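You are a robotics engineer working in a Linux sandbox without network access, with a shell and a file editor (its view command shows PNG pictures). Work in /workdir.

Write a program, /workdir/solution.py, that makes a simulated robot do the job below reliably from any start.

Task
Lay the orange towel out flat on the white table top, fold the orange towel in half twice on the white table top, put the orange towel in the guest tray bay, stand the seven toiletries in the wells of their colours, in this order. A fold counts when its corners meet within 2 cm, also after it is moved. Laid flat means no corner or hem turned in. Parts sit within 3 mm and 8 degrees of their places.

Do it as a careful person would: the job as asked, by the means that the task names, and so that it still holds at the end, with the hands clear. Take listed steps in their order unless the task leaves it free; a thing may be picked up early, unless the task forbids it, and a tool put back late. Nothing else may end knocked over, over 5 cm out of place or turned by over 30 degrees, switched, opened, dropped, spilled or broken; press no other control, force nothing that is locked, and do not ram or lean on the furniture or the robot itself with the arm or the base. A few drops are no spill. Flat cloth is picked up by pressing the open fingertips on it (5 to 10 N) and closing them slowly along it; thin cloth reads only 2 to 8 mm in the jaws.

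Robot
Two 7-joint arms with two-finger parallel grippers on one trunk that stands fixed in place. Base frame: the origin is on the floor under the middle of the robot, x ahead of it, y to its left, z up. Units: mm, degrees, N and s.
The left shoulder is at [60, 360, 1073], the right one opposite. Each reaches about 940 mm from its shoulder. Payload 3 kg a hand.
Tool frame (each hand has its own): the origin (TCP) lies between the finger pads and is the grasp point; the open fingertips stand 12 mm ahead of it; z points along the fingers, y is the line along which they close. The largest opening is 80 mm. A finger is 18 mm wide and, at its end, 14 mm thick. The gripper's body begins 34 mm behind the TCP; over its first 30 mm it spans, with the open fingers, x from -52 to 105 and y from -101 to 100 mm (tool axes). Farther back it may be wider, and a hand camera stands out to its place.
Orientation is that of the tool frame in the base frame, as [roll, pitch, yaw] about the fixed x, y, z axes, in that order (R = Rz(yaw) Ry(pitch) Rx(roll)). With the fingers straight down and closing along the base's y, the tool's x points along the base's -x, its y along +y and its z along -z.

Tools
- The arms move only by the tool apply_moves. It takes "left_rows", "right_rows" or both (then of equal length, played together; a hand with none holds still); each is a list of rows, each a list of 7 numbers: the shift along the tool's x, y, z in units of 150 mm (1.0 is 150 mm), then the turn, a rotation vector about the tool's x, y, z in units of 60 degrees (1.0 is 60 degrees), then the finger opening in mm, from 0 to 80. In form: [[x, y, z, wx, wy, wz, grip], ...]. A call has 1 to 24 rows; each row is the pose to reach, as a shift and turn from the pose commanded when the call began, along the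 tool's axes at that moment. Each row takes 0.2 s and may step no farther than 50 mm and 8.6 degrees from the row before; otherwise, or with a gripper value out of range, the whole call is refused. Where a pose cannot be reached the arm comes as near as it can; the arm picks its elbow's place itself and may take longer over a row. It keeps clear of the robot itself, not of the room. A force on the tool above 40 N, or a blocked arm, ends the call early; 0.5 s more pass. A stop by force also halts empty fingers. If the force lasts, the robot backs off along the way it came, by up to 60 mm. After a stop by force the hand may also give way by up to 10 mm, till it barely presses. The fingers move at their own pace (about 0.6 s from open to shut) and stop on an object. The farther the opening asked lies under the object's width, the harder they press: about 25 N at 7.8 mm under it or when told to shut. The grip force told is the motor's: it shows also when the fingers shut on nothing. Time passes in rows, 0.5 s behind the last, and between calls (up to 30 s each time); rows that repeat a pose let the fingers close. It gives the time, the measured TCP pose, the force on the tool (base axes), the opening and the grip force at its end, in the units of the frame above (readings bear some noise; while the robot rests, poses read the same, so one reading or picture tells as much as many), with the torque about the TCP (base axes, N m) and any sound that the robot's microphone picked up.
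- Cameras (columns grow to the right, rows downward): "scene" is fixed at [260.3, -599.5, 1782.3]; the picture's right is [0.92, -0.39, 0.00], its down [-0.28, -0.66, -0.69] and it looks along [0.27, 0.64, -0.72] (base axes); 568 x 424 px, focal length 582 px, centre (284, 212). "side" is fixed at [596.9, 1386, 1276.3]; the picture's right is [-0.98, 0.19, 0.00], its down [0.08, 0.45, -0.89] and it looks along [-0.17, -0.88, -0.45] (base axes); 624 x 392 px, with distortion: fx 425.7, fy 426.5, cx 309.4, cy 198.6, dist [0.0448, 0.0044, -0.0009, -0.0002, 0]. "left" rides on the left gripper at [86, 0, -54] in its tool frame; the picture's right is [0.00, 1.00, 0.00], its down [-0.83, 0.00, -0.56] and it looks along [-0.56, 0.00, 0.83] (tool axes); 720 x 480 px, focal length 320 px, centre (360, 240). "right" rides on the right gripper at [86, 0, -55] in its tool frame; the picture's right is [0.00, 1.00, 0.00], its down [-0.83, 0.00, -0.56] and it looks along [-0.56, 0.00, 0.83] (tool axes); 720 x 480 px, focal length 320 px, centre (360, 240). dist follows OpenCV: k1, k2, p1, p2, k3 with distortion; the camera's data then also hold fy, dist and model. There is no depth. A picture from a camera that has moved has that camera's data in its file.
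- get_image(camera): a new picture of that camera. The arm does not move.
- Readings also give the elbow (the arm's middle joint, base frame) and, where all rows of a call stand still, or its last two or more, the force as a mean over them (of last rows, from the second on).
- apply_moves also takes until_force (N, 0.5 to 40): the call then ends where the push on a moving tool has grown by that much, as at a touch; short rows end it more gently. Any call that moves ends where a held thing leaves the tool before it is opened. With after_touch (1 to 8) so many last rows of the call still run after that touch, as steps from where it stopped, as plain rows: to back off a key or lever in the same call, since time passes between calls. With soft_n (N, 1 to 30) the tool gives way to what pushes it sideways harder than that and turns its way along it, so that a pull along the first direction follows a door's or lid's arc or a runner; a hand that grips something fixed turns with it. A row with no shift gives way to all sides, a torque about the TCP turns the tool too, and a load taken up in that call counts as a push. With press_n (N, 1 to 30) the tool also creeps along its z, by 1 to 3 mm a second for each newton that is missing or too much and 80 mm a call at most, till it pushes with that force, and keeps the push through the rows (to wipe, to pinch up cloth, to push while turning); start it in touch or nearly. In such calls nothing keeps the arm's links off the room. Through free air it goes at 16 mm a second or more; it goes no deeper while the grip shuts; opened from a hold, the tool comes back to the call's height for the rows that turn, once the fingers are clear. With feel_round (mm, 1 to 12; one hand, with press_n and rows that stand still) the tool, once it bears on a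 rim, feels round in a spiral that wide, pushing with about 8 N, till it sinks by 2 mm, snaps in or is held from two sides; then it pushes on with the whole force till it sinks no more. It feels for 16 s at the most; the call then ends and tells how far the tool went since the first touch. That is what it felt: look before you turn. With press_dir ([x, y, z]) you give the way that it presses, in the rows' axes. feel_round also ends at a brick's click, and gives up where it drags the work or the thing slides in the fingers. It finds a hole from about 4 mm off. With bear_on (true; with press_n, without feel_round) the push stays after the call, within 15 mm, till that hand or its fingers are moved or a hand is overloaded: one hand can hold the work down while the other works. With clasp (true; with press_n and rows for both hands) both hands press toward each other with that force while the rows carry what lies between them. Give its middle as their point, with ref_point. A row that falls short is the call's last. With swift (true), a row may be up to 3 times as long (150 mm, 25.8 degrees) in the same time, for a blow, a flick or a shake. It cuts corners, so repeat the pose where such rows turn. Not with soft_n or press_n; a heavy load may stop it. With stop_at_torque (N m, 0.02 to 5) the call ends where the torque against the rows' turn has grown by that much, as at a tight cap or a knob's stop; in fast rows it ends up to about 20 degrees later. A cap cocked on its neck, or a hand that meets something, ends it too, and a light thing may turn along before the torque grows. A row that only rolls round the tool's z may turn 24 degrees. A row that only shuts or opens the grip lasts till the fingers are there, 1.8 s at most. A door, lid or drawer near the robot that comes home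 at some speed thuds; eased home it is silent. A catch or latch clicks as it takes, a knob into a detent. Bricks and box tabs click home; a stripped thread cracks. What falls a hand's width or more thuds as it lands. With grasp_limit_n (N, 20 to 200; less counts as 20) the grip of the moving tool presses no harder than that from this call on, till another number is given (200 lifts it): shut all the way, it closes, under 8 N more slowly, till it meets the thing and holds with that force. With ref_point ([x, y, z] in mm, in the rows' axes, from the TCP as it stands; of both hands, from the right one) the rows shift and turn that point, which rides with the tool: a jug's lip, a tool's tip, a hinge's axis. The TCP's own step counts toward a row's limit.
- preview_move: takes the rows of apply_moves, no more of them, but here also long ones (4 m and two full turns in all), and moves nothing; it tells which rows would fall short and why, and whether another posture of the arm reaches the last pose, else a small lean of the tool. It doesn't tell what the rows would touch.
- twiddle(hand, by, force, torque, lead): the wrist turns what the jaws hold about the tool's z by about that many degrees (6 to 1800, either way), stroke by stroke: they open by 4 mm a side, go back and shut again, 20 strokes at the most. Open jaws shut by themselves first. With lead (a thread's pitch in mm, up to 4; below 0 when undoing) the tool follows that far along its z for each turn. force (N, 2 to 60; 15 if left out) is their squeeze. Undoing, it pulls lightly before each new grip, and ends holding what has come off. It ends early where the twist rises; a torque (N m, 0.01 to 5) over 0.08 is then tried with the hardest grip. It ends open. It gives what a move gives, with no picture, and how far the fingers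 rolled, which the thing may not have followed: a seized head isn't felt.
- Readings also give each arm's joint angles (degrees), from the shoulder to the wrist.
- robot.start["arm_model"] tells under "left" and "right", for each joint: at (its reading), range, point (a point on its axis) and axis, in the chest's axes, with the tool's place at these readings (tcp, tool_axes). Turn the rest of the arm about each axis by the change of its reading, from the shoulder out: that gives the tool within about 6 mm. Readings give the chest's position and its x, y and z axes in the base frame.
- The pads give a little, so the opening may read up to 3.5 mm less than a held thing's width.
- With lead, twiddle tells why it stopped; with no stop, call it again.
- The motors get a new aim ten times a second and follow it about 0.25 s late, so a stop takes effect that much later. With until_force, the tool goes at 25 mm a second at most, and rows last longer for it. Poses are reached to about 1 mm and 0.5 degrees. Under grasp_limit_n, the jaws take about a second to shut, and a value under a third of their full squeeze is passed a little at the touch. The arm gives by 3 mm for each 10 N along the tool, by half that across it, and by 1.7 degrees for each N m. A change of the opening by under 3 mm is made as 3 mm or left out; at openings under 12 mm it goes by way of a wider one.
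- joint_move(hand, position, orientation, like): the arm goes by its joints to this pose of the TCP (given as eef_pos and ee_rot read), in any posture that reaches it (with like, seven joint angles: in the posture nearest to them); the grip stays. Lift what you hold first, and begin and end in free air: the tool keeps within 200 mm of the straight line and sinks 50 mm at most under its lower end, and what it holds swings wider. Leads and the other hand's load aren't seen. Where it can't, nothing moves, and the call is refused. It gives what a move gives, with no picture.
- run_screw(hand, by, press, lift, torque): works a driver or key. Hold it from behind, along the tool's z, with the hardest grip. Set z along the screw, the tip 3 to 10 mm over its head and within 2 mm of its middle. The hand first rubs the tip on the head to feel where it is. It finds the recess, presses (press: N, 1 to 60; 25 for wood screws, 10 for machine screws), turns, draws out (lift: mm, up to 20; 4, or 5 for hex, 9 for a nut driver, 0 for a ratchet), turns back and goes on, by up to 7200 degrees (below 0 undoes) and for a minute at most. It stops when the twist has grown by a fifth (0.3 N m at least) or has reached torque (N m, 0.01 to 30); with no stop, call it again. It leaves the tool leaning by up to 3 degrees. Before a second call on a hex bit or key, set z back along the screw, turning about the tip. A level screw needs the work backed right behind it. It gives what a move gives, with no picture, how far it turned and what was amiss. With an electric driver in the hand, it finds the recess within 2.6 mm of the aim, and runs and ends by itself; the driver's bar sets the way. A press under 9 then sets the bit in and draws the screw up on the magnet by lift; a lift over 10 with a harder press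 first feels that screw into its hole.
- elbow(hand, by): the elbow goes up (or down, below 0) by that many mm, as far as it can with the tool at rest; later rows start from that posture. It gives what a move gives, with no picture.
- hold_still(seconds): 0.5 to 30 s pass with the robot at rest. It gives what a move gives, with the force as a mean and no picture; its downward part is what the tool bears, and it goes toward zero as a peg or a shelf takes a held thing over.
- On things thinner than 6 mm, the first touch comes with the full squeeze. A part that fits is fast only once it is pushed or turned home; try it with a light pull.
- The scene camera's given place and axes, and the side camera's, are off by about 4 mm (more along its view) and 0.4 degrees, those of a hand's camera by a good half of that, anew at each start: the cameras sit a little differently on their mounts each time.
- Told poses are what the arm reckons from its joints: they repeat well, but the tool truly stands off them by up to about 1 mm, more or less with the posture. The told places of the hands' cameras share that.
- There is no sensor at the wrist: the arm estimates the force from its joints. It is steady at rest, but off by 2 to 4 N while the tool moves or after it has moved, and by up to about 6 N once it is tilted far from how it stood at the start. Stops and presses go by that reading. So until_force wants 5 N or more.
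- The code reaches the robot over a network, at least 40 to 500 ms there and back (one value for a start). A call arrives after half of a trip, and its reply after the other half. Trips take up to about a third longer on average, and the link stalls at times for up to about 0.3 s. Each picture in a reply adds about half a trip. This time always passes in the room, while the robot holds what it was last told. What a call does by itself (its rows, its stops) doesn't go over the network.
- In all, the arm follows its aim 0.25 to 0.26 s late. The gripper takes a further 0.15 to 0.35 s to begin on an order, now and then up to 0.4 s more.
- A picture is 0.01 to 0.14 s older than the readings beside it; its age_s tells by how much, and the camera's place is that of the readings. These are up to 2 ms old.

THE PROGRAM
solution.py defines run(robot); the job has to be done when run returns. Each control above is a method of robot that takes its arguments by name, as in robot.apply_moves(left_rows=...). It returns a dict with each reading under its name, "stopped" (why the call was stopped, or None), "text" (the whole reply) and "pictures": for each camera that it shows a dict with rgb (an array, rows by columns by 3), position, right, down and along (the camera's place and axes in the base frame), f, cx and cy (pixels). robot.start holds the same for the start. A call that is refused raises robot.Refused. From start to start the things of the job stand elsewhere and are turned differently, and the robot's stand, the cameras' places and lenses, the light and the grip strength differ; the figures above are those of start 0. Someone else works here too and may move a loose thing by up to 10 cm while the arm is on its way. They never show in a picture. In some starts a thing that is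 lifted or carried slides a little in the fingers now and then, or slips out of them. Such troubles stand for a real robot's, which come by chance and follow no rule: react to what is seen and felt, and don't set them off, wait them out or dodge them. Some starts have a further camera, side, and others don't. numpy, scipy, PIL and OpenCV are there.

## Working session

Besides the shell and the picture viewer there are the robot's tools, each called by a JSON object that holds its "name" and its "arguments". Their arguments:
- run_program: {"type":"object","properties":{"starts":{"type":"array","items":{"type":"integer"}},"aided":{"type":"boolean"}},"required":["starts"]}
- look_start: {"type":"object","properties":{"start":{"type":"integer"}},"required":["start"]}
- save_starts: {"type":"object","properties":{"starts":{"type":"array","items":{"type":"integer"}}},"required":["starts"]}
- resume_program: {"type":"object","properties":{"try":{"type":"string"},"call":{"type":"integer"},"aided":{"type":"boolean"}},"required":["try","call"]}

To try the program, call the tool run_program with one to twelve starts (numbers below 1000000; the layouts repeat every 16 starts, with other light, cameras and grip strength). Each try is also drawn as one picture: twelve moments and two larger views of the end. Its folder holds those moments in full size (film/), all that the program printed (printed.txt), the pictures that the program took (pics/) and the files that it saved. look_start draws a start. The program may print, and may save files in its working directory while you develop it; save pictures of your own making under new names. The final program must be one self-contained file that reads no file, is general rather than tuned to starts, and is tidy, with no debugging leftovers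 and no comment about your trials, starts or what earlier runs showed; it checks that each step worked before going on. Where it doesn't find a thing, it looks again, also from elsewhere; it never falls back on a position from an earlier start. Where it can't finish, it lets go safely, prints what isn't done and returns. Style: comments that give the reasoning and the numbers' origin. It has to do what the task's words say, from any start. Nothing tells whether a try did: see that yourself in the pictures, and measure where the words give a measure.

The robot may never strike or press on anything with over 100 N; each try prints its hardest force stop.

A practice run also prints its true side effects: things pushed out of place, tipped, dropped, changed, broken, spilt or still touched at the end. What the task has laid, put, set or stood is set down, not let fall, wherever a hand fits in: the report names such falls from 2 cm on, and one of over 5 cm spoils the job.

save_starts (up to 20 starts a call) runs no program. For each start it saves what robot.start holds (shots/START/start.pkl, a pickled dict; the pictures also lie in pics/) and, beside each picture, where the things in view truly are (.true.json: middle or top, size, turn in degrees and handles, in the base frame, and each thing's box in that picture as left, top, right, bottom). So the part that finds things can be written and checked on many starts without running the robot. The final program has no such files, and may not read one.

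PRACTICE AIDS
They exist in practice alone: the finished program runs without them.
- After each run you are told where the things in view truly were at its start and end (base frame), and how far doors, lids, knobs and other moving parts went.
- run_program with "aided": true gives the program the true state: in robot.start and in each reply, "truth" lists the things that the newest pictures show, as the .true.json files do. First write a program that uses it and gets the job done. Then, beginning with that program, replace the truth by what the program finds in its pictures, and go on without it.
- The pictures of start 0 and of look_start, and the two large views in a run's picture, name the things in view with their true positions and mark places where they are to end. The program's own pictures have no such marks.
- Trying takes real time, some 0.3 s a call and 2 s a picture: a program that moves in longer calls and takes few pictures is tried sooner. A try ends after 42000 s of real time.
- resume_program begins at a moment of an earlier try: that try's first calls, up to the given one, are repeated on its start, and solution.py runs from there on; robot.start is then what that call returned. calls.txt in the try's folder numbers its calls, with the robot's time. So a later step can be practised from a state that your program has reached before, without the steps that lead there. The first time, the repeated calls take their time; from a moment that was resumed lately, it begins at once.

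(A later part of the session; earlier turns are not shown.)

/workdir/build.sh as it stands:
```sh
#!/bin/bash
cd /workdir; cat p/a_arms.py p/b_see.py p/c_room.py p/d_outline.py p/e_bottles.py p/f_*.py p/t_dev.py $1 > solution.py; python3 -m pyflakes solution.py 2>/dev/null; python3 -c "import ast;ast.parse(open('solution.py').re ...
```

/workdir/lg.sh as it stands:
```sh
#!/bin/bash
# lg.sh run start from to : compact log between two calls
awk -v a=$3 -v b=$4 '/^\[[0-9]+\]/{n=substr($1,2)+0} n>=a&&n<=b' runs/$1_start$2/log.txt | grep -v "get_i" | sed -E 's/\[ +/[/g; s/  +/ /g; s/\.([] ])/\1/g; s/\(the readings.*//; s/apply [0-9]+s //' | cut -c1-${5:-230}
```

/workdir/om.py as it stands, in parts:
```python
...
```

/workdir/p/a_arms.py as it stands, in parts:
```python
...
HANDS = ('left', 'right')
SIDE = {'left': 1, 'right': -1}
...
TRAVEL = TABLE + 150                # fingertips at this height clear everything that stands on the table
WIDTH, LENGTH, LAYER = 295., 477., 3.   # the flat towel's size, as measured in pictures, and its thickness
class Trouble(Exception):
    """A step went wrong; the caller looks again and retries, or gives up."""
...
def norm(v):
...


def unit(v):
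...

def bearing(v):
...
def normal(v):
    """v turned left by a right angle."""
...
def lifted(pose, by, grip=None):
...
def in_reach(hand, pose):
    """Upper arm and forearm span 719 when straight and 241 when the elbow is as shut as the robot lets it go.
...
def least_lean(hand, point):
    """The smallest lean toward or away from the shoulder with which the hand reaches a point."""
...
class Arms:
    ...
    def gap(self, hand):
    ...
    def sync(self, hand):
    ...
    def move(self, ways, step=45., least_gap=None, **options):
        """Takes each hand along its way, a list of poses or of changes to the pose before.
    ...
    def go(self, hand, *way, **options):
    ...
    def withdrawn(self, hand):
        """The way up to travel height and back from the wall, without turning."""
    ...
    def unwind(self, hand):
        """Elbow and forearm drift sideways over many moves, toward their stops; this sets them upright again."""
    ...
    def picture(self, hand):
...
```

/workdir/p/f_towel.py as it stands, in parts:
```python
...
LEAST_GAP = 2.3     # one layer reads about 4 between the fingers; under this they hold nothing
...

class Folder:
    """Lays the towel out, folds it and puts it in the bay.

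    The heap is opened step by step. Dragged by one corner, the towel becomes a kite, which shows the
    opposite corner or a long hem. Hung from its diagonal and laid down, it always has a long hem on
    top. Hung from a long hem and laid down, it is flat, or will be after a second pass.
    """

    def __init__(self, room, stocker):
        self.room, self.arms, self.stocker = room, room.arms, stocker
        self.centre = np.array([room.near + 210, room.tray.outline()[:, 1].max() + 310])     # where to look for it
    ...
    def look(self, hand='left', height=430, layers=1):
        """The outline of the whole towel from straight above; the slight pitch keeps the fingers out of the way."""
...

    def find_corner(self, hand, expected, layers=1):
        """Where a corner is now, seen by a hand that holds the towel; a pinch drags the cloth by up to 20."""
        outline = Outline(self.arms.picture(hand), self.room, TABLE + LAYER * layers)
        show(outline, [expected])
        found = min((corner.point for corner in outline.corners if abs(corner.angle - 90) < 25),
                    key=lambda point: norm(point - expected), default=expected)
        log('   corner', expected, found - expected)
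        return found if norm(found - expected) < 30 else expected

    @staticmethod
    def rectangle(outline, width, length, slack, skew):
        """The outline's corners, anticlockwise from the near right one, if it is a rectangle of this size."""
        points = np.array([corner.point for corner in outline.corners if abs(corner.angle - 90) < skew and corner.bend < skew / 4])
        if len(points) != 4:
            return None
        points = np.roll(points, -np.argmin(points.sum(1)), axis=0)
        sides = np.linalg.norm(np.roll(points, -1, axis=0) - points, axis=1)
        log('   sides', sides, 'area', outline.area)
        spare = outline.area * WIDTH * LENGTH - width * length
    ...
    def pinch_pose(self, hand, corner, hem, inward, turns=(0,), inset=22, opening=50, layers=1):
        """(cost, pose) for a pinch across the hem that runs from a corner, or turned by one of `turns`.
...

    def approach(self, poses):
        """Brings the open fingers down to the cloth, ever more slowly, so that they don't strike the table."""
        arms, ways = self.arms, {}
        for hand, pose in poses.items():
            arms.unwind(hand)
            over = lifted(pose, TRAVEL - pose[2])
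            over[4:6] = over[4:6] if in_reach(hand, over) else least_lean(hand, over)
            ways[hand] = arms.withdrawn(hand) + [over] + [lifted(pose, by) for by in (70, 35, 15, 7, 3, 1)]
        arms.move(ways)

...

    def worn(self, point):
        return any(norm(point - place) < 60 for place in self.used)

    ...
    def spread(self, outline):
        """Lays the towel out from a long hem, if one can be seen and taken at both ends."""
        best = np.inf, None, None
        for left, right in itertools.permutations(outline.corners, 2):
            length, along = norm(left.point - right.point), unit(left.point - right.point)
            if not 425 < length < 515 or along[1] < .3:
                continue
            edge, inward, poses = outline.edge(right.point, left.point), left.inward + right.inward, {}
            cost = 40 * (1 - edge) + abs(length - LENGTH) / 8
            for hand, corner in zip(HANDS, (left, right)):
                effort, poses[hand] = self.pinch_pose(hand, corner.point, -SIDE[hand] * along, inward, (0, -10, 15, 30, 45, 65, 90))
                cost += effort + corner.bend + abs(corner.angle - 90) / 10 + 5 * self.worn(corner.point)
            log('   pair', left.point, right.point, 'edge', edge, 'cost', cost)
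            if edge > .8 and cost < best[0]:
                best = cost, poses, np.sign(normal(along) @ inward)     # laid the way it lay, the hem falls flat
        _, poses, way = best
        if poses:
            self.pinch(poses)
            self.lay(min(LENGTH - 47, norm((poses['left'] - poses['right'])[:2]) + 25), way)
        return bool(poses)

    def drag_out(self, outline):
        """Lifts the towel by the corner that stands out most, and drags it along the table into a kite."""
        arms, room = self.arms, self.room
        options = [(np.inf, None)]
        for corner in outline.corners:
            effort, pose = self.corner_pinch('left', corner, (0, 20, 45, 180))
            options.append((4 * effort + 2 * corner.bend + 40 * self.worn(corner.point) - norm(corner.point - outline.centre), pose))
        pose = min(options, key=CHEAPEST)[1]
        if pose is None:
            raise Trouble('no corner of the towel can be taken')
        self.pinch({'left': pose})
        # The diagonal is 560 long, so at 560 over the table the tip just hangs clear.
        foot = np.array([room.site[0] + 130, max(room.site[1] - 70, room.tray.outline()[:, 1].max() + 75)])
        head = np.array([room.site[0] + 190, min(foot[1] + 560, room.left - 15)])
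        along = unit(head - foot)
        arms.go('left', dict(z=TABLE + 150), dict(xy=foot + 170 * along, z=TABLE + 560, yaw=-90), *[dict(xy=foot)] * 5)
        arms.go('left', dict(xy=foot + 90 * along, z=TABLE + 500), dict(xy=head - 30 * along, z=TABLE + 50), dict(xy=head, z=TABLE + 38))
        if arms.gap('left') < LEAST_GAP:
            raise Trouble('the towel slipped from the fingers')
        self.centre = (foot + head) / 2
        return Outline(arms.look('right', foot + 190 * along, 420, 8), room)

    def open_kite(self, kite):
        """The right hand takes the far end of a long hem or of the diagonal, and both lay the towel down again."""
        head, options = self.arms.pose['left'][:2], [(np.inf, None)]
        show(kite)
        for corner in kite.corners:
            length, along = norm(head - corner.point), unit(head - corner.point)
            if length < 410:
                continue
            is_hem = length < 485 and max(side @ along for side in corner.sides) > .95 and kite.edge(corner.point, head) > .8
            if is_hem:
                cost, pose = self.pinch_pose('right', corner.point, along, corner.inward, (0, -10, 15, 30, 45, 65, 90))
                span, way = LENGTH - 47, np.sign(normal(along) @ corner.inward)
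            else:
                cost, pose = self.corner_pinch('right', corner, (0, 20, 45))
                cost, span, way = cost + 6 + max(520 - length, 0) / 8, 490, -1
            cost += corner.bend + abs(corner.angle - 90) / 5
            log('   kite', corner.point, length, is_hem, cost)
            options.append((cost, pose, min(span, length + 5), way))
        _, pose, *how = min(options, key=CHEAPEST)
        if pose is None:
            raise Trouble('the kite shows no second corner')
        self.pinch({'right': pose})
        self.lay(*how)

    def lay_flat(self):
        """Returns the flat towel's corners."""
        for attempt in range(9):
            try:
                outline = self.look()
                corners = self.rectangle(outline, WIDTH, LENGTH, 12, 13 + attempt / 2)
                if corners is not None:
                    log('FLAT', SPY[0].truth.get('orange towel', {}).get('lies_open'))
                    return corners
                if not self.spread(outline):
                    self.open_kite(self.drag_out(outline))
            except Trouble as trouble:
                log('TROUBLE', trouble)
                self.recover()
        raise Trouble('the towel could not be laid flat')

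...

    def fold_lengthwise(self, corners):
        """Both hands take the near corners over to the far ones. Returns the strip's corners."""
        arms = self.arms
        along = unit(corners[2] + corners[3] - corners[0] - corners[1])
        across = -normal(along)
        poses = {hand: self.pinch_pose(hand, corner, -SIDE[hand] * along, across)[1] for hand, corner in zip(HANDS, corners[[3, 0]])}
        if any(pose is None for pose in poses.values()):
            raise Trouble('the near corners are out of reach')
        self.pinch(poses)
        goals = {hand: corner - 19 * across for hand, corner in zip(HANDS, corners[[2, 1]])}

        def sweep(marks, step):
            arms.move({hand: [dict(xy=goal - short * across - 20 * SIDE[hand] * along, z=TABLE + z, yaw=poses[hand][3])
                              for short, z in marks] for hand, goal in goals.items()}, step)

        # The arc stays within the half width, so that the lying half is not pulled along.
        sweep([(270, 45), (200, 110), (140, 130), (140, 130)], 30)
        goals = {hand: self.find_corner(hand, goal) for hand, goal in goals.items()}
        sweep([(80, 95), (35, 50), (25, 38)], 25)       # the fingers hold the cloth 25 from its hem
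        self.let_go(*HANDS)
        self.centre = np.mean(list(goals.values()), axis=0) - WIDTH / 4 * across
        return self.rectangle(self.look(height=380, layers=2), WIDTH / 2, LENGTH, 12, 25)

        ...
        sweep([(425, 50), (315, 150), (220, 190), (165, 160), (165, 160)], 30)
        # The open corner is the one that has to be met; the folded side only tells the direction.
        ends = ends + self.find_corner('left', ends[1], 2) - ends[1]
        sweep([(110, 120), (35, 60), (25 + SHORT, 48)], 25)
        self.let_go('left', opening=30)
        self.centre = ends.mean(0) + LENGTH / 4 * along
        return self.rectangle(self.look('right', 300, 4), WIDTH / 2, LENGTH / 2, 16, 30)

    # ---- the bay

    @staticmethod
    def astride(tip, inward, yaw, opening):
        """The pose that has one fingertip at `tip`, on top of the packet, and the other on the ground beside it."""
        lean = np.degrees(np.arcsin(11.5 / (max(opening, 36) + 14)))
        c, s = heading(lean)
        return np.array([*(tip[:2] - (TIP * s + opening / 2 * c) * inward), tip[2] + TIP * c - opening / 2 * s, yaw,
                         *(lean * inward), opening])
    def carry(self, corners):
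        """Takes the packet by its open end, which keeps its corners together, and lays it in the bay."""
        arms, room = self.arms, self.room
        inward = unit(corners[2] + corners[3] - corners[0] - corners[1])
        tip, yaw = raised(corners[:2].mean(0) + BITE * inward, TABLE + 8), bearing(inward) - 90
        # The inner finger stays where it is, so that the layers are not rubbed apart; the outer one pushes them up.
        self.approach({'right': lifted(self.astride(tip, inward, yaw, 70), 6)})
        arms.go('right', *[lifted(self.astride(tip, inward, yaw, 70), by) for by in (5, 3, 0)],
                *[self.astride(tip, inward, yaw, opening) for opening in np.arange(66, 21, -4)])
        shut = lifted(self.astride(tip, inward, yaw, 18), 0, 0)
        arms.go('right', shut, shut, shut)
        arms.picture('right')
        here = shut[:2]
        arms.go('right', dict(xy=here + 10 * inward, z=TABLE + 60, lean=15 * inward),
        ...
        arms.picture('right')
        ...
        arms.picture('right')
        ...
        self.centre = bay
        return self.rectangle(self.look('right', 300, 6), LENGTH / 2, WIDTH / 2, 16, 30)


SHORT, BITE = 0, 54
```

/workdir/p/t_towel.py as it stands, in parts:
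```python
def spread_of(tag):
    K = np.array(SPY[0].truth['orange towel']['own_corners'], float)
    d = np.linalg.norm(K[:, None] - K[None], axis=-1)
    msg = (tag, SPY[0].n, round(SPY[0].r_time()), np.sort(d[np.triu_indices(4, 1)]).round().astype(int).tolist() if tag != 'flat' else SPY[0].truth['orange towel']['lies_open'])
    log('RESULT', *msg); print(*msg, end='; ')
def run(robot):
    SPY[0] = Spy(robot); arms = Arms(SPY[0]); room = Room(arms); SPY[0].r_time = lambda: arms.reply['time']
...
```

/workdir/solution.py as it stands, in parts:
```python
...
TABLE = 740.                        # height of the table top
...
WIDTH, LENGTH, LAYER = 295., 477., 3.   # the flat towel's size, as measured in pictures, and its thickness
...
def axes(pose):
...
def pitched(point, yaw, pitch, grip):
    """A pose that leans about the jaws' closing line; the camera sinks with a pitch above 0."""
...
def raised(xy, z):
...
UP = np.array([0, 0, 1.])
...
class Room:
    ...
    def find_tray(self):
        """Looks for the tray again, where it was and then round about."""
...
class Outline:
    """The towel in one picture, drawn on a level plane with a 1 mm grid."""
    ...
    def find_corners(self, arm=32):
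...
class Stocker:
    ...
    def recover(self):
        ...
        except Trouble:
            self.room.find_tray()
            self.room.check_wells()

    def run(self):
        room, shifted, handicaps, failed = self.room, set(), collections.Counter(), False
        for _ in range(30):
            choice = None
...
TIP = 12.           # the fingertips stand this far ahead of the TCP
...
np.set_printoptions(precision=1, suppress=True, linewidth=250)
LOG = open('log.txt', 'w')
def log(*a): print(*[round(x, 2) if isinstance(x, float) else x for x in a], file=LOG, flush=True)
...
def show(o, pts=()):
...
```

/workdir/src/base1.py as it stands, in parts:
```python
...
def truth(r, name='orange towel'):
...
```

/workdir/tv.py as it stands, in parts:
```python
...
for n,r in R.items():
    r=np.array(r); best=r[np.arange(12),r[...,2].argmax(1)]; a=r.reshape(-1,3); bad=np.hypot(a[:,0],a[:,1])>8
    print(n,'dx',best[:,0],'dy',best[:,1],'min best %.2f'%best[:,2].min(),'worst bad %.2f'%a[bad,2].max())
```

```bash
cd /workdir; ./lg.sh 034 53 28 37 250; ls runs/034_start53/o_*; python3 om.py 034 380 5 0 53 51
```

```text
[28] t=75.7 L [641.9 576 1043 ] [180 0 90] F [-0.2 -2 -0.6] gap 4.2 [-12 14 -9 105 2 61 -112] R [643.3 87.5 1042.6] [-180 -0 -90] F [0.4 1.2 -0.6] gap 4.5 [19 40 28 69 -18 76 -44] 
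 TRUTH [[642, 67, 1030], [669, 198, 792], [643, 588, 1033], [636, 458, 791]] 0.22 1044.0
[29] t=80.3 L [333.9 576 772.4] [180 0 90] F [-0.5 -1.5 -1.3] gap 4.2 [-31 15 -3 162 16 3 -140] R [333.7 85.7 772.1] [-180 -0 -90] F [0.4 0.4 0.7] gap 4.5 [32 32 23 129 -31 24 -10] 
 TRUTH [[333, 66, 760], [574, 194, 743], [335, 588, 763], [560, 451, 743]] 0.56 774.0
[30] t=82.3 L [333.4 575.9 856.5] [180 -0 90] F [0.7 0 0.2] gap 25.2 [-23 -6 -16 166 -5 20 -125] R [333.8 84.9 857.3] [-180 -0 -90] F [-0.3 -0.3 -0.8] gap 24.4 [24 20 33 132 -20 32 -18] 
 TRUTH [[316, 62, 743], [574, 194, 743], [331, 596, 756], [560, 451, 743]] 0.58 775.0
[31] t=87.8 R [341.4 -679.8 1018.8] [-180 0 -180] F [-1.1 0.1 0 ] gap 80.1 [-37 -18 -11 146 -4 52 -46] 
[32] t=92.0 L [507.6 338.8 1081.5] [180 -26 180] F [1 -1 0] gap 80.1 [-16 -1 18 116 1 91 2] 
 outline [427.4 320.5] area 0.57 True [([314.0, 63.0], 67, 6.9), ([573.0, 195.0], 93, 0.8), ([559.0, 452.0], 95, 0.8), ([321.0, 605.0], 22, 5.9)]
 pair [558.6 452.2] [314.1 62.6] edge 0.52 cost 36.96
 pair [320.5 605 ] [572.8 195 ] edge 0.99 cost 19.48
[34] t=99.2 L [321.2 579.3 854.9] [180 0 122] F [-1 0 0] gap 50.1 [-24 -7 -17 167 -6 19 -95] R [549.9 208.1 855.2] [-180 -0 -58] F [0.2 -0.1 0.1] gap 50.1 [30 55 28 72 -27 59 -60] 
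[35] t=102.0 L [321.5 579.7 753.5] [180 0 122] F [-0.2 -0.2 0.3] gap 50.1 [-36 19 2 162 25 -1 -117] R [549.8 208.3 755.8] [180 -0 -58] F [-0.1 0.1 5.7] gap 50.1 [33 65 25 68 -29 53 -60] 
[36] t=103.7 {'press_n': 7} L [321 580.4 752.7] [180 0 122] F [1.2 -0.1 0.6] gap 40.9 [-36 19 1 162 24 -1 -117] row 3 (left hand): the force on the tool passed its limit at 40 N 
TROUBLE the arm was stopped: stopped in row 3 (left hand): the force on the tool passed its limit at 40 N 
[37] t=105.3 L [320.9 571.3 752.7] [-180 0 122] F [0.1 -0.4 0.8] gap 3.9 [-35 19 2 162 25 -1 -116] 
 TRUTH [[316, 62, 743], [574, 194, 743], [315, 582, 756], [559, 452, 743]] 0.57 775.0
runs/034_start53/o_016.jpg
runs/034_start53/o_018.jpg
runs/034_start53/o_024.jpg
runs/034_start53/o_033.jpg
runs/034_start53/o_042.jpg
runs/034_start53/o_051.jpg
runs/034_start53/o_060.jpg
runs/034_start53/o_069.jpg
runs/034_start53/o_080.jpg
runs/034_start53/o_097.jpg
runs/034_start53/o_103.jpg
runs/034_start53/o_104.jpg
runs/034_start53/o_109.jpg
```

View /workdir/v/m.jpg

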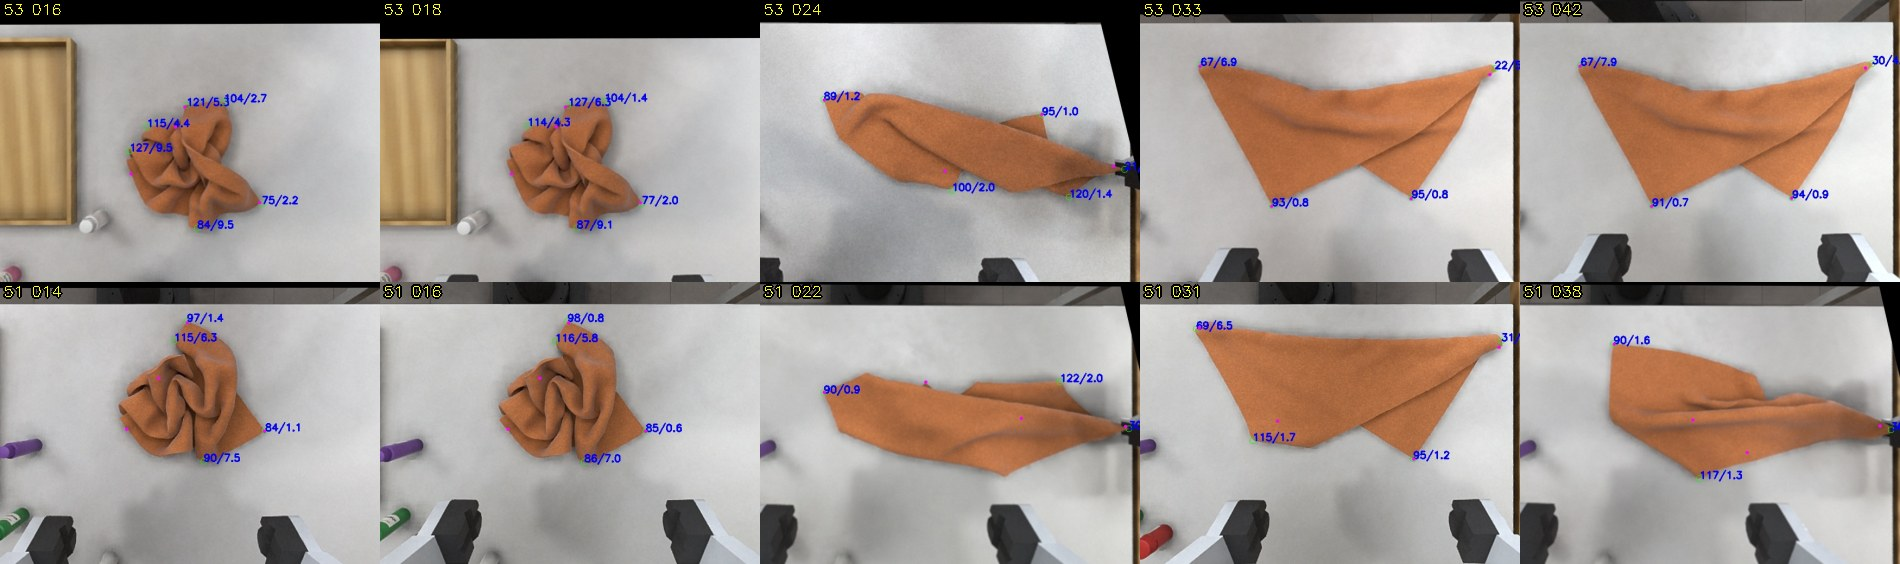

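```bash
cd /workdir; diff runs/034_start53/solution.py solution.py | head; grep -n "TABLE + .5" -A3 runs/034_start53/solution.py; python3 - <<'E'
import numpy as np
src=open('solution.py').read().replace("open('log.txt', 'w')","open('/dev/null','w')")
exec(src)
pose = pitched([300,500, TABLE + .5 + LAYER], 90, 0, 50); print(pose)
pose[:3] -= TIP * axes(pose)[:, 2] - 9 * abs(np.sin(np.radians(0))) * UP; print(pose, UP, TIP, LAYER)
E
grep -n "^TIP\|^LAYER\|TIP =" solution.py
```

```text
22:TRAVEL = TABLE + 150                # fingertips at this height clear everything that stands on the table
23-WIDTH, LENGTH, LAYER = 295., 477., 3.   # the flat towel's size, as measured in pictures, and its thickness
24-
25-
--
867:        hung = (z > TABLE + 85) & (np.abs(y[:, None] - np.append(self.bare_wall, np.inf)).min(1) > 6)
868-        soft = np.where(hung, (self.far - x - WALL_FITTINGS + 28) / 2, np.inf)
869-        body = corners[:len(HAND_BOXES)].reshape(-1, 3)
870-        over_tray = np.all(np.abs(self.tray.local(body[:, :2])) < Tray.HALF + 25, axis=1)
--
1390:            far_right = stretch('right', pitched([*site + [WIDTH - 12, 22], TABLE + 15], 90, 0, 0))
1391:            near_left = stretch('left', pitched([*site + [12, LENGTH - 22], TABLE + 15], -90, 0, 0))
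1392-            return (max(far_right - 695, 0) + max(262 - near_left, 0) + 30 * len(in_the_way(site))
1393-                    + norm(site - [room.near + 65, room.left - 85 - LENGTH]) / 20)
1394-
--
1426:            pose = pitched([*point, TABLE + .5 + LAYER * layers], yaw, pitch, opening)
1427-            pose[4:6] += roll * normal(heading(yaw))
1428-            pose[:3] -= TIP * axes(pose)[:, 2] - 9 * abs(np.sin(np.radians(pitch))) * UP    # 9: half a finger's width
1429-            if all(in_reach(hand, lifted(pose, by)) for by in (0, 70)):
--
1474:                                       z=min(arms.pose[hand][2], TABLE + 45))] for hand in holding}, 30)
1475-            self.let_go(*holding)
1476-            self.used += used
1477-
--
1534:        arms.go('left', dict(z=TABLE + 150), dict(xy=foot + 170 * along, z=TABLE + 560, yaw=-90), *[dict(xy=foot)] * 5)
1535-        arms.go('left', dict(xy=foot + 90 * along, z=TABLE + 500), dict(xy=head - 30 * along, z=TABLE + 50), dict(xy=head, z=TABLE + 38))
1536-        if arms.gap('left') < LEAST_GAP:
1537-            raise Trouble('the towel slipped from the fingers')
[300.  500.  743.5  90.    0.    0.   50. ]
[300.  500.  755.5  90.    0.    0.   50. ] [0. 0. 1.] 12.0 3.0
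1321:TIP = 12.           # the fingertips stand this far ahead of the TCP
```

```bash
cd /workdir; python3 - <<'E'
import re
s=open('p/f_towel.py').read()
def rep(a,b,new):
    global s
    i=s.index(a); j=s.index(b,i); s=s[:i]+new+s[j:]
rep("    def find_corner(", "    @staticmethod\n    def rectangle", '''    def find_corners(self, picture, expected, layers=1):
        """Where these corners are in a close picture; None if one of them is missing."""
        outline = Outline(picture, self.room, TABLE + LAYER * layers)
        show(outline, expected)
        points = [corner.point for corner in outline.corners if abs(corner.angle - 90) < 30]
        found = np.array([min(points, key=lambda point: norm(point - place), default=place + 99) for place in expected])
        log('   corner', expected, found - expected)
        return found if np.linalg.norm(found - expected, axis=1).max() < 32 else None

    def confirm(self, picture, expected, layers=1):
        found = self.find_corners(picture, expected, layers)
        if found is None:
            raise Trouble('the towel is not where it was')
        return found

''')
rep("    def approach(", "    def worn(", '''    def hover(self, poses):
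        """Brings the hands over these poses, at travel height."""
        arms, ways = self.arms, {}
        for hand, pose in poses.items():
            arms.unwind(hand)
            over = lifted(pose, TRAVEL - pose[2])
            over[4:6] = over[4:6] if in_reach(hand, over) else least_lean(hand, over)
            ways[hand] = arms.withdrawn(hand) + [over, over]
        arms.move(ways)
        for hand in poses:
            arms.sync(hand)

    def descend(self, poses):
        """Down to the cloth, ever more slowly, so that the fingers don't strike the table."""
        self.used += [pose[:2] for pose in poses.values()]
        self.arms.move({hand: [lifted(pose, by) for by in (70, 35, 15, 7, 3, 1)] for hand, pose in poses.items()})

    def pinch(self, poses, layers=1):
        """Presses the fingertips on the cloth and closes them slowly along it, one hand after the other."""
        arms = self.arms
        self.descend(poses)
        for hand, pose in poses.items():
            arms.go(hand, {}, {}, {}, press_n=7)
            closing = [dict(grip=grip) for grip in (*np.linspace(pose[6], 13, 5)[1:], 0, 0)]
            if arms.pose[hand][2] > pose[2] - LAYER * layers + 1.4:
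                arms.go(hand, *closing, press_n=7)
            else:       # astride a narrow tip: pressed on the bare table the fingers would judder, so ease off first
                arms.go(hand, lifted(arms.pose[hand], 3), *closing)
            if arms.gap(hand) < LEAST_GAP:
                raise Trouble('the fingers missed the towel')

    def check_hold(self, *hands, layers=1):
        if any(self.arms.gap(hand) < LEAST_GAP * layers for hand in hands):
            raise Trouble('the towel slipped from the fingers')

    def let_go(self, *hands, opening=25):
        """Opens a little, so that the fingers don't push the cloth about, and draws them out upward."""
        poses = {hand: self.arms.pose[hand] for hand in hands}
        self.used = [pose[:2] for pose in poses.values()]
        self.arms.move({hand: [lifted(pose, by, opening) for by in (0, 25, 85)] for hand, pose in poses.items()})

''')
s=s.replace('''        if poses:
            self.pinch(poses)
''','''        if poses:
            self.hover(poses)
            self.pinch(poses)
''')
s=s.replace('''        self.pinch({'left': pose})
        # The diag''','''        self.hover({'left': pose})
        self.pinch({'left': pose})
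        # The diag''')
s=s.replace('''        self.pinch({'right': pose})
''','''        self.hover({'right': pose})
        self.pinch({'right': pose})
''')
s=s.replace('''        if arms.gap('left') < LEAST_GAP:
            raise Trouble('the towel slipped from the fingers')
''','''        self.check_hold('left')
''')
s=s.replace("if corners is not None:\n                    log('FLAT'","if corners is not None and self.near_pinches(corners):\n                    log('FLAT'")
s=s.replace("range(9)","range(12)")
rep("    def fold_lengthwise(", "    # ---- the bay", '''    def near_pinches(self, corners):
        """The poses in which the hands take the flat towel's near corners, if it lies well for folding."""
        along, across = directions(corners)
        poses = {hand: self.pinch_pose(hand, corner, -SIDE[hand] * along, across)[1] for hand, corner in zip(HANDS, corners[[3, 0]])}
        if abs(along[0]) < .2 and all(pose is not None for pose in poses.values()):
            return poses
        return None

    def fold_lengthwise(self, corners):
        """Both hands take the near corners over to the far ones. Returns the strip's corners."""
        arms, poses = self.arms, self.near_pinches(corners)
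        along, across = directions(corners)
        self.hover(poses)
        for hand, corner in zip(HANDS, corners[[3, 0]]):
            poses[hand][:2] += self.confirm(arms.picture(hand), [corner])[0] - corner
        self.pinch(poses)
        goals = corners[[2, 1]] - 19 * across       # the pinches draw the towel toward them by this much

        def sweep(marks, step):
            line = unit(goals[0] - goals[1])
            arms.move({hand: [dict(xy=goals.mean(0) + short * normal(line) + SPAN / 2 * SIDE[hand] * line, z=TABLE + z,
                                   yaw=poses[hand][3]) for short, z in marks] for hand in HANDS}, step)
            self.check_hold(*HANDS)

        # The arc stays within the half width, so that the lying half is not pulled along.
        sweep([(270, 45), (200, 110), (140, 130), (140, 130)], 30)
        goals = np.array([self.confirm(arms.picture(hand), [goal])[0] for hand, goal in zip(HANDS, goals)])
        sweep([(85, 95), (40, 50), (30, 38)], 25)       # the hem falls forward by 30 when it is let go
        self.let_go(*HANDS)
        self.centre = goals.mean(0) - WIDTH / 4 * across
        return self.folded(self.look(height=380, layers=4), WIDTH / 2, LENGTH)

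    def folded(self, outline, width, length):
        """The corners of the folded towel; its bulging creases make it seem up to 20 larger."""
        corners = self.rectangle(outline, width, length, 20, 30)
        if corners is None:
            raise Trouble('a fold went wrong')
        return corners

    def fold_across(self, corners):
        """The left hand takes the strip's left end over to its right end. Returns the packet's corners."""
        arms, (along, across) = self.arms, directions(corners)
        pose = self.pinch_pose('left', corners[2:].mean(0), across, -along, (0, 180), 0, 56, 2)[1]
        if pose is None:
            raise Trouble('the end of the towel is out of reach')
        self.hover({'left': pose})
        held = self.confirm(arms.picture('left'), corners[2:], 3)
        pose[:2] += (held - corners[2:]).mean(0)
        self.pinch({'left': pose}, 2)
        ends = corners[:2]

        def sweep(marks, step):
            # The towel's own corners are all on the far side, so that is where the ends have to meet.
            goal = ends[1] + (held.mean(0) - held[0]) @ across * unit(ends[1] - ends[0])
            arms.go('left', *[dict(xy=goal + short * along, z=TABLE + z, yaw=pose[3]) for short, z in marks], step=step)
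            self.check_hold('left', layers=2)

        sweep([(440, 50), (335, 150)], 30)
        ends = self.confirm(arms.look('right', ends.mean(0), 230), ends, 3)
        arms.go('right', dict(xy=ends.mean(0) - 320 * along, z=TABLE + 250))
        sweep([(220, 190), (165, 160)], 30)
        sweep([(110, 120), (35, 60), (25 + SHORT, 48)], 25)
        self.let_go('left', opening=30)
        self.centre = ends.mean(0) + LENGTH / 4 * along
        return self.folded(self.look('right', 300, 6), WIDTH / 2, LENGTH / 2)

''')
s=s.replace('''        inward = unit(corners[2] + corners[3] - corners[0] - corners[1])
        tip, yaw = raised(corners[:2].mean(0) + BITE * inward, TABLE + 8), bearing(inward) - 90
''','''        room.find_tray()
        inward = directions(corners)[0]
        tip, yaw = raised(corners[:2].mean(0) + BITE * inward, TABLE + 8), bearing(inward) - 90
        self.hover({'right': self.astride(tip, inward, yaw, 70)})
        tip[:2] += (self.confirm(arms.picture('right'), corners[:2], 5) - corners[:2]).mean(0)
''')
s=s.replace("self.approach({'right': lifted(self.astride(tip, inward, yaw, 70), 6)})","self.descend({'right': lifted(self.astride(tip, inward, yaw, 70), 6)})")
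s=s.replace("return self.rectangle(self.look('right', 300, 6), LENGTH / 2, WIDTH / 2, 16, 30)","return self.folded(self.look('right', 300, 8), LENGTH / 2, WIDTH / 2)")
s=s.replace('''

class Folder:''','''

def directions(corners):
    """Unit vectors along the towel, to the left, and across it, away from the robot."""
    along = unit(corners[2] + corners[3] - corners[0] - corners[1])
    return along, -normal(along)


class Folder:''')
s=s.replace("SHORT, BITE = 0, 54","SHORT, BITE, SPAN = 0, 54, 437")
open('p/f_towel.py','w').write(s)
t=open('p/t_towel.py').read()
t=t[t.index('def run'):]
t='''def spread_of(tag):
    T = SPY[0].truth['orange towel']; K = np.array(T['own_corners'], float)
    d = np.linalg.norm(K[:, None, :2] - K[None, :, :2], axis=-1); d = np.sort(d[np.triu_indices(4, 1)]).round().astype(int).tolist()
    msg = (tag, SPY[0].n, round(SPY[0].r_time()), T['lies_open'] if tag == 'flat' else d[:2] if tag == 'fold1' else d[-1])
    log('RESULT', *msg, K.astype(int).tolist()); print(*msg, end='; ')
'''+t
open('p/t_towel.py','w').write(t)
E
grep -n "def look" -A16 p/a_arms.py | tail -5; ./build.sh p/t_towel.py; python3 -m pyflakes solution.py 2>/dev/null | head
```

```text
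288-                break
289-        self.unwind(hand)
290-        self.make_room(hand, xy)
291-        self.go(hand, *self.withdrawn(hand), pose, pose)    # the repeated row lets the arm settle
292-        return self.picture(hand)
```

```bash
cd /workdir; python3 - <<'E'
s=open('p/a_arms.py').read()
s=s.replace("""    # the repeated row lets the arm settle
        return self.picture(hand)""","""    # the repeated row lets the arm settle
        self.sync(hand)
        return self.picture(hand)""")
open('p/a_arms.py','w').write(s)
s=open('p/f_towel.py').read()
s=s.replace("ends.mean(0), 230)","ends.mean(0), 250)")
open('p/f_towel.py','w').write(s)
E
./build.sh p/t_towel.py; python3 -c "import ast;ast.parse(open('solution.py').read())"
```

```text
(no output)
```

{"name": "run_program", "arguments": {"starts": [54,58,55,52,50,63], "aided": true}}

```text
start 54: the program ran to its end; ended at 244 s after 99 calls; force stops 0; side effects: none; picture: runs/035_start54/film.png
truly, at the start (base frame, mm): orange towel middle [567.0, 154.0, 758.0], its own corners [[503.0, 118.0, 743.0], [579.0, 35.0, 743.0], [664.0, 288.0, 744.0], [428.0, 244.0, 744.0]], 32% lying open; white table top top [665.0, -60.0, 740.0], turned -90.0 degrees; guest tray bay top [540.0, -318.0, 746.0], turned -90.0 degrees; green shampoo miniature middle [929.0, -421.0, 782.0], turned -34.0 degrees; yellow conditioner miniature middle [826.0, -351.0, 782.0], turned 142.0 degrees; blue shower gel miniature middle [820.0, -219.0, 777.0], turned -80.0 degrees; pink body lotion miniature middle [745.0, -366.0, 777.0], turned 168.0 degrees; purple bath foam miniature middle [738.0, -484.0, 785.0], turned -38.0 degrees; white hand wash miniature middle [706.0, -134.0, 779.0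], turned -15.0 degrees; red face cream pot middle [831.0, -423.0, 765.0], turned 140.0 degrees; bamboo guest tray middle [540.0, -350.0, 753.0], turned -90.0 degrees; hand towel middle [932.0, -106.0, 965.0], its own corners [[937.0, -246.0, 828.0], [944.0, 34.0, 835.0], [924.0, 26.0, 853.0], [924.0, -244.0, 859.0]], 8% lying open
truly, at the end (base frame, mm): orange towel middle [522.0, -320.0, 761.0], its own corners [[619.0, -249.0, 749.0], [625.0, -247.0, 756.0], [642.0, -258.0, 754.0], [639.0, -259.0, 771.0]], 25% lying open; white table top top [665.0, -60.0, 740.0], turned -90.0 degrees; guest tray bay top [540.0, -318.0, 746.0], turned -90.0 degrees; green shampoo miniature middle [929.0, -421.0, 782.0], turned -34.0 degrees; yellow conditioner miniature middle [826.0, -351.0, 782.0], turned 142.0 degrees; blue shower gel miniature middle [820.0, -219.0, 777.0], turned -80.0 degrees; pink body lotion miniature middle [745.0, -366.0, 777.0], turned 168.0 degrees; purple bath foam miniature middle [738.0, -484.0, 785.0], turned -38.0 degrees; white hand wash miniature middle [706.0, -134.0, 779.0], turned -15.0 degrees; red face cream pot middle [831.0, -423.0, 765.0], turned 140.0 degrees; bamboo guest tray middle [540.0, -350.0, 753.0], turned -90.0 degrees; folded pyjama top middle [587.0, 693.0, 771.0], turned -89.0 degrees; folded pyjama top middle [590.0, 697.0, 750.0], turned -91.0 degrees; hand towel middle [932.0, -106.0, 965.0], its own corners [[937.0, -246.0, 828.0], [944.0, 34.0, 835.0], [924.0, 26.0, 853.0], [924.0, -244.0, 859.0]], 8% lying open
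flat 49 130 0.98; fold1 65 167 [3, 5]; fold2 80 205 17; bay 99 244 25;

start 58: the program ran to its end; ended at 214 s after 87 calls; force stops 0; side effects: gt towel is still touched; picture: runs/035_start58/film.png
truly, at the start (base frame, mm): orange towel middle [689.0, 71.0, 762.0], its own corners [[625.0, 48.0, 743.0], [682.0, -41.0, 744.0], [805.0, 195.0, 744.0], [581.0, 98.0, 763.0]], 27% lying open; white table top top [715.0, -60.0, 740.0], turned -90.0 degrees; guest tray bay top [590.0, -318.0, 746.0], turned -90.0 degrees; green shampoo miniature middle [793.0, -366.0, 782.0], turned -135.0 degrees; yellow conditioner miniature middle [883.0, -309.0, 782.0], turned 124.0 degrees; blue shower gel miniature middle [889.0, -125.0, 777.0], turned 74.0 degrees; pink body lotion miniature middle [838.0, -205.0, 777.0], turned -99.0 degrees; purple bath foam miniature middle [856.0, -439.0, 785.0], turned -33.0 degrees; white hand wash miniature middle [716.0, -174.0, 779.0], turned -153.0 degrees; red face cream pot middle [788.0, -57.0, 765.0], turned 176.0 degrees; bamboo guest tray middle [590.0, -350.0, 753.0], turned -90.0 degrees
truly, at the end (base frame, mm): orange towel middle [635.0, 253.0, 766.0], its own corners [[703.0, 42.0, 754.0], [700.0, 39.0, 743.0], [711.0, 360.0, 747.0], [689.0, 373.0, 873.0]], 39% lying open; white table top top [715.0, -60.0, 740.0], turned -90.0 degrees; guest tray bay top [590.0, -318.0, 746.0], turned -90.0 degrees; green shampoo miniature middle [793.0, -366.0, 782.0], turned -135.0 degrees; yellow conditioner miniature middle [883.0, -309.0, 782.0], turned 124.0 degrees; blue shower gel miniature middle [889.0, -125.0, 777.0], turned 74.0 degrees; pink body lotion miniature middle [838.0, -205.0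, 777.0], turned -99.0 degrees; purple bath foam miniature middle [856.0, -439.0, 785.0], turned -33.0 degrees; white hand wash miniature middle [716.0, -174.0, 779.0], turned -153.0 degrees; red face cream pot middle [788.0, -57.0, 765.0], turned 176.0 degrees; folded pyjama top middle [637.0, 693.0, 771.0], turned -89.0 degrees; folded pyjama top middle [640.0, 698.0, 750.0], turned -91.0 degrees
flat 65 168 0.99; fold1 81 202 [4, 9]; FAIL Trouble('the towel slipped from the fingers')

start 55: the program ran to its end; ended at 249 s after 92 calls; force stops 0; side effects: none; picture: runs/035_start55/film.png
truly, at the start (base frame, mm): orange towel middle [614.0, 132.0, 762.0], its own corners [[567.0, 91.0, 743.0], [654.0, 28.0, 746.0], [674.0, 274.0, 744.0], [499.0, 113.0, 747.0]], 25% lying open; white table top top [665.0, 40.0, 740.0], turned -90.0 degrees; guest tray bay top [540.0, -218.0, 746.0], turned -90.0 degrees; green shampoo miniature middle [776.0, -479.0, 782.0], turned 21.0 degrees; yellow conditioner miniature middle [830.0, -80.0, 782.0], turned -157.0 degrees; blue shower gel miniature middle [708.0, -464.0, 777.0], turned -96.0 degrees; pink body lotion miniature middle [887.0, -230.0, 777.0], turned -93.0 degrees; purple bath foam miniature middle [627.0, -34.0, 785.0], turned -129.0 degrees; white hand wash miniature middle [833.0, -169.0, 779.0], turned 66.0 degrees; red face cream pot middle [844.0, -293.0, 765.0], turned 17.0 degrees; bamboo guest tray middle [540.0, -250.0, 753.0], turned -90.0 degrees; hand towel middle [932.0, -5.0, 965.0], its own corners [[937.0, -146.0, 828.0], [944.0, 135.0, 835.0], [924.0, 127.0, 853.0], [924.0, -144.0, 859.0]], 8% lying open
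truly, at the end (base frame, mm): orange towel middle [577.0, 242.0, 752.0], its own corners [[648.0, 136.0, 747.0], [637.0, 132.0, 743.0], [632.0, 131.0, 767.0], [642.0, 108.0, 745.0]], 27% lying open; white table top top [665.0, 40.0, 740.0], turned -90.0 degrees; guest tray bay top [540.0, -218.0, 746.0], turned -90.0 degrees; green shampoo miniature middle [776.0, -479.0, 782.0], turned 21.0 degrees; yellow conditioner miniature middle [830.0, -80.0, 782.0], turned -157.0 degrees; blue shower gel miniature middle [708.0, -464.0, 777.0], turned -96.0 degrees; pink body lotion miniature middle [887.0, -230.0, 777.0], turned -93.0 degrees; purple bath foam miniature middle [627.0, -34.0, 785.0], turned -129.0 degrees; white hand wash miniature middle [833.0, -169.0, 779.0], turned 66.0 degrees; red face cream pot middle [844.0, -293.0, 765.0], turned 17.0 degrees; folded pyjama top middle [587.0, 793.0, 771.0], turned -89.0 degrees; folded pyjama top middle [590.0, 798.0, 750.0], turned -91.0 degrees; hand towel middle [932.0, -5.0, 965.0], its own corners [[937.0, -146.0, 828.0], [944.0, 135.0, 835.0], [924.0, 127.0, 853.0], [924.0, -144.0, 859.0]], 8% lying open
flat 61 167 0.99; fold1 77 203 [10, 11]; FAIL Trouble('a fold went wrong')

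start 52: the program ran to its end; ended at 446 s after 182 calls; force stops 0; side effects: none; picture: runs/035_start52/film.png
truly, at the start (base frame, mm): orange towel middle [546.0, 115.0, 761.0], its own corners [[492.0, 69.0, 743.0], [594.0, 17.0, 743.0], [601.0, 267.0, 744.0], [427.0, 85.0, 743.0]], 27% lying open; white table top top [615.0, -10.0, 740.0], turned -90.0 degrees; guest tray bay top [490.0, -268.0, 746.0], turned -90.0 degrees; green shampoo miniature middle [695.0, -14.0, 782.0], turned -179.0 degrees; yellow conditioner miniature middle [671.0, -111.0, 782.0], turned 55.0 degrees; blue shower gel miniature middle [787.0, -310.0, 777.0], turned 160.0 degrees; pink body lotion miniature middle [589.0, -523.0, 777.0], turned 6.0 degrees; purple bath foam miniature middle [720.0, 46.0, 785.0], turned 2.0 degrees; white hand wash miniature middle [787.0, 59.0, 779.0], turned -153.0 degrees; red face cream pot middle [775.0, -203.0, 765.0], turned -80.0 degrees; bamboo guest tray middle [490.0, -300.0, 753.0], turned -90.0 degrees; hand towel middle [882.0, -56.0, 965.0], its own corners [[887.0, -196.0, 828.0], [894.0, 85.0, 835.0], [874.0, 77.0, 853.0], [874.0, -194.0, 859.0]], 8% lying open
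truly, at the end (base frame, mm): orange towel middle [458.0, -277.0, 762.0], its own corners [[537.0, -191.0, 749.0], [420.0, -187.0, 749.0], [574.0, -196.0, 773.0], [588.0, -212.0, 749.0]], 25% lying open; white table top top [615.0, -10.0, 740.0], turned -90.0 degrees; guest tray bay top [490.0, -268.0, 746.0], turned -90.0 degrees; green shampoo miniature middle [695.0, -14.0, 782.0], turned -179.0 degrees; yellow conditioner miniature middle [671.0, -111.0, 782.0], turned 55.0 degrees; blue shower gel miniature middle [787.0, -310.0, 777.0], turned 160.0 degrees; pink body lotion miniature middle [589.0, -523.0, 777.0], turned 6.0 degrees; purple bath foam miniature middle [793.0, 202.0, 785.0], turned -18.0 degrees; white hand wash miniature middle [787.0, 59.0, 779.0], turned -153.0 degrees; red face cream pot middle [775.0, -203.0, 765.0], turned -80.0 degrees; bamboo guest tray middle [490.0, -300.0, 753.0], turned -90.0 degrees; folded pyjama top middle [537.0, 743.0, 771.0], turned -89.0 degrees; folded pyjama top middle [540.0, 748.0, 750.0], turned -91.0 degrees; hand towel middle [882.0, -56.0, 965.0], its own corners [[887.0, -196.0, 828.0], [894.0, 85.0, 835.0], [874.0, 77.0, 853.0], [874.0, -194.0, 859.0]], 8% lying open
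flat 128 330 0.98; fold1 144 367 [5, 8]; fold2 162 408 34; FAIL Trouble('a fold went wrong')

start 50: the program ran to its end; ended at 239 s after 90 calls; force stops 0; side effects: gt towel is still touched; picture: runs/035_start50/film.png
truly, at the start (base frame, mm): orange towel middle [484.0, 142.0, 763.0], its own corners [[437.0, 98.0, 743.0], [525.0, 34.0, 745.0], [534.0, 290.0, 744.0], [413.0, 103.0, 769.0]], 25% lying open; white table top top [565.0, 40.0, 740.0], turned -90.0 degrees; guest tray bay top [440.0, -218.0, 746.0], turned -90.0 degrees; green shampoo miniature middle [712.0, 6.0, 782.0], turned -133.0 degrees; yellow conditioner miniature middle [801.0, -186.0, 782.0], turned 49.0 degrees; blue shower gel miniature middle [690.0, -220.0, 777.0], turned 156.0 degrees; pink body lotion miniature middle [605.0, -490.0, 777.0], turned 99.0 degrees; purple bath foam miniature middle [830.0, -397.0, 785.0], turned -3.0 degrees; white hand wash miniature middle [547.0, -37.0, 779.0], turned -98.0 degrees; red face cream pot middle [719.0, -88.0, 765.0], turned -110.0 degrees; hand towel middle [832.0, -6.0, 965.0], its own corners [[837.0, -146.0, 828.0], [844.0, 135.0, 835.0], [824.0, 127.0, 853.0], [824.0, -144.0, 859.0]], 8% lying open; bamboo guest tray middle [440.0, -250.0, 753.0], turned -90.0 degrees
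truly, at the end (base frame, mm): orange towel middle [507.0, 351.0, 766.0], its own corners [[575.0, 139.0, 755.0], [572.0, 137.0, 743.0], [584.0, 467.0, 746.0], [560.0, 474.0, 876.0]], 40% lying open; guest tray bay top [440.0, -218.0, 746.0], turned -90.0 degrees; green shampoo miniature middle [712.0, 6.0, 782.0], turned -133.0 degrees; yellow conditioner miniature middle [801.0, -186.0, 782.0], turned 49.0 degrees; blue shower gel miniature middle [690.0, -220.0, 777.0], turned 156.0 degrees; pink body lotion miniature middle [605.0, -490.0, 777.0], turned 99.0 degrees; purple bath foam miniature middle [830.0, -397.0, 785.0], turned -3.0 degrees; white hand wash miniature middle [547.0, -37.0, 779.0], turned -98.0 degrees; red face cream pot middle [719.0, -88.0, 765.0], turned -110.0 degrees; folded pyjama top middle [487.0, 793.0, 771.0], turned -89.0 degrees; folded pyjama top middle [490.0, 798.0, 750.0], turned -91.0 degrees
flat 64 179 0.99; fold1 84 227 [5, 9]; FAIL Trouble('the towel slipped from the fingers')

start 63: the program ran to its end; ended at 278 s after 118 calls; force stops 0; side effects: none; picture: runs/035_start63/film.png
truly, at the start (base frame, mm): orange towel middle [579.0, 184.0, 762.0], its own corners [[517.0, 164.0, 743.0], [573.0, 72.0, 743.0], [686.0, 301.0, 744.0], [466.0, 198.0, 757.0]], 27% lying open; white table top top [615.0, 90.0, 740.0], turned -90.0 degrees; guest tray bay top [490.0, -168.0, 746.0], turned -90.0 degrees; green shampoo miniature middle [721.0, 183.0, 782.0], turned -132.0 degrees; yellow conditioner miniature middle [785.0, -152.0, 782.0], turned -107.0 degrees; blue shower gel miniature middle [856.0, -142.0, 777.0], turned -179.0 degrees; pink body lotion miniature middle [711.0, -226.0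, 777.0], turned 49.0 degrees; purple bath foam miniature middle [829.0, -368.0, 785.0], turned -43.0 degrees; white hand wash miniature middle [773.0, 50.0, 779.0], turned 143.0 degrees; red face cream pot middle [699.0, 54.0, 765.0], turned 82.0 degrees; bamboo guest tray middle [490.0, -200.0, 753.0], turned -90.0 degrees
truly, at the end (base frame, mm): orange towel middle [541.0, 278.0, 754.0], its own corners [[611.0, 156.0, 753.0], [608.0, 156.0, 743.0], [505.0, 375.0, 769.0], [590.0, 131.0, 774.0]], 26% lying open; white table top top [615.0, 90.0, 740.0], turned -90.0 degrees; guest tray bay top [490.0, -168.0, 746.0], turned -90.0 degrees; green shampoo miniature middle [795.0, 180.0, 782.0], turned -134.0 degrees; yellow conditioner miniature middle [785.0, -152.0, 782.0], turned -107.0 degrees; blue shower gel miniature middle [856.0, -142.0, 777.0], turned -179.0 degrees; pink body lotion miniature middle [711.0, -226.0, 777.0], turned 49.0 degrees; purple bath foam miniature middle [829.0, -368.0, 785.0], turned -43.0 degrees; white hand wash miniature middle [773.0, 50.0, 779.0], turned 143.0 degrees; red face cream pot middle [699.0, 54.0, 765.0], turned 82.0 degrees; folded pyjama top middle [537.0, 843.0, 771.0], turned -89.0 degrees; hand towel middle [882.0, 44.0, 965.0], its own corners [[887.0, -96.0, 828.0], [894.0, 185.0, 835.0], [874.0, 177.0, 853.0], [874.0, -94.0, 859.0]], 8% lying open; folded pyjama top middle [540.0, 848.0, 750.0], turned -91.0 degrees
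flat 86 210 0.98; fold1 103 246 [5, 6]; FAIL Trouble('a fold went wrong')
```

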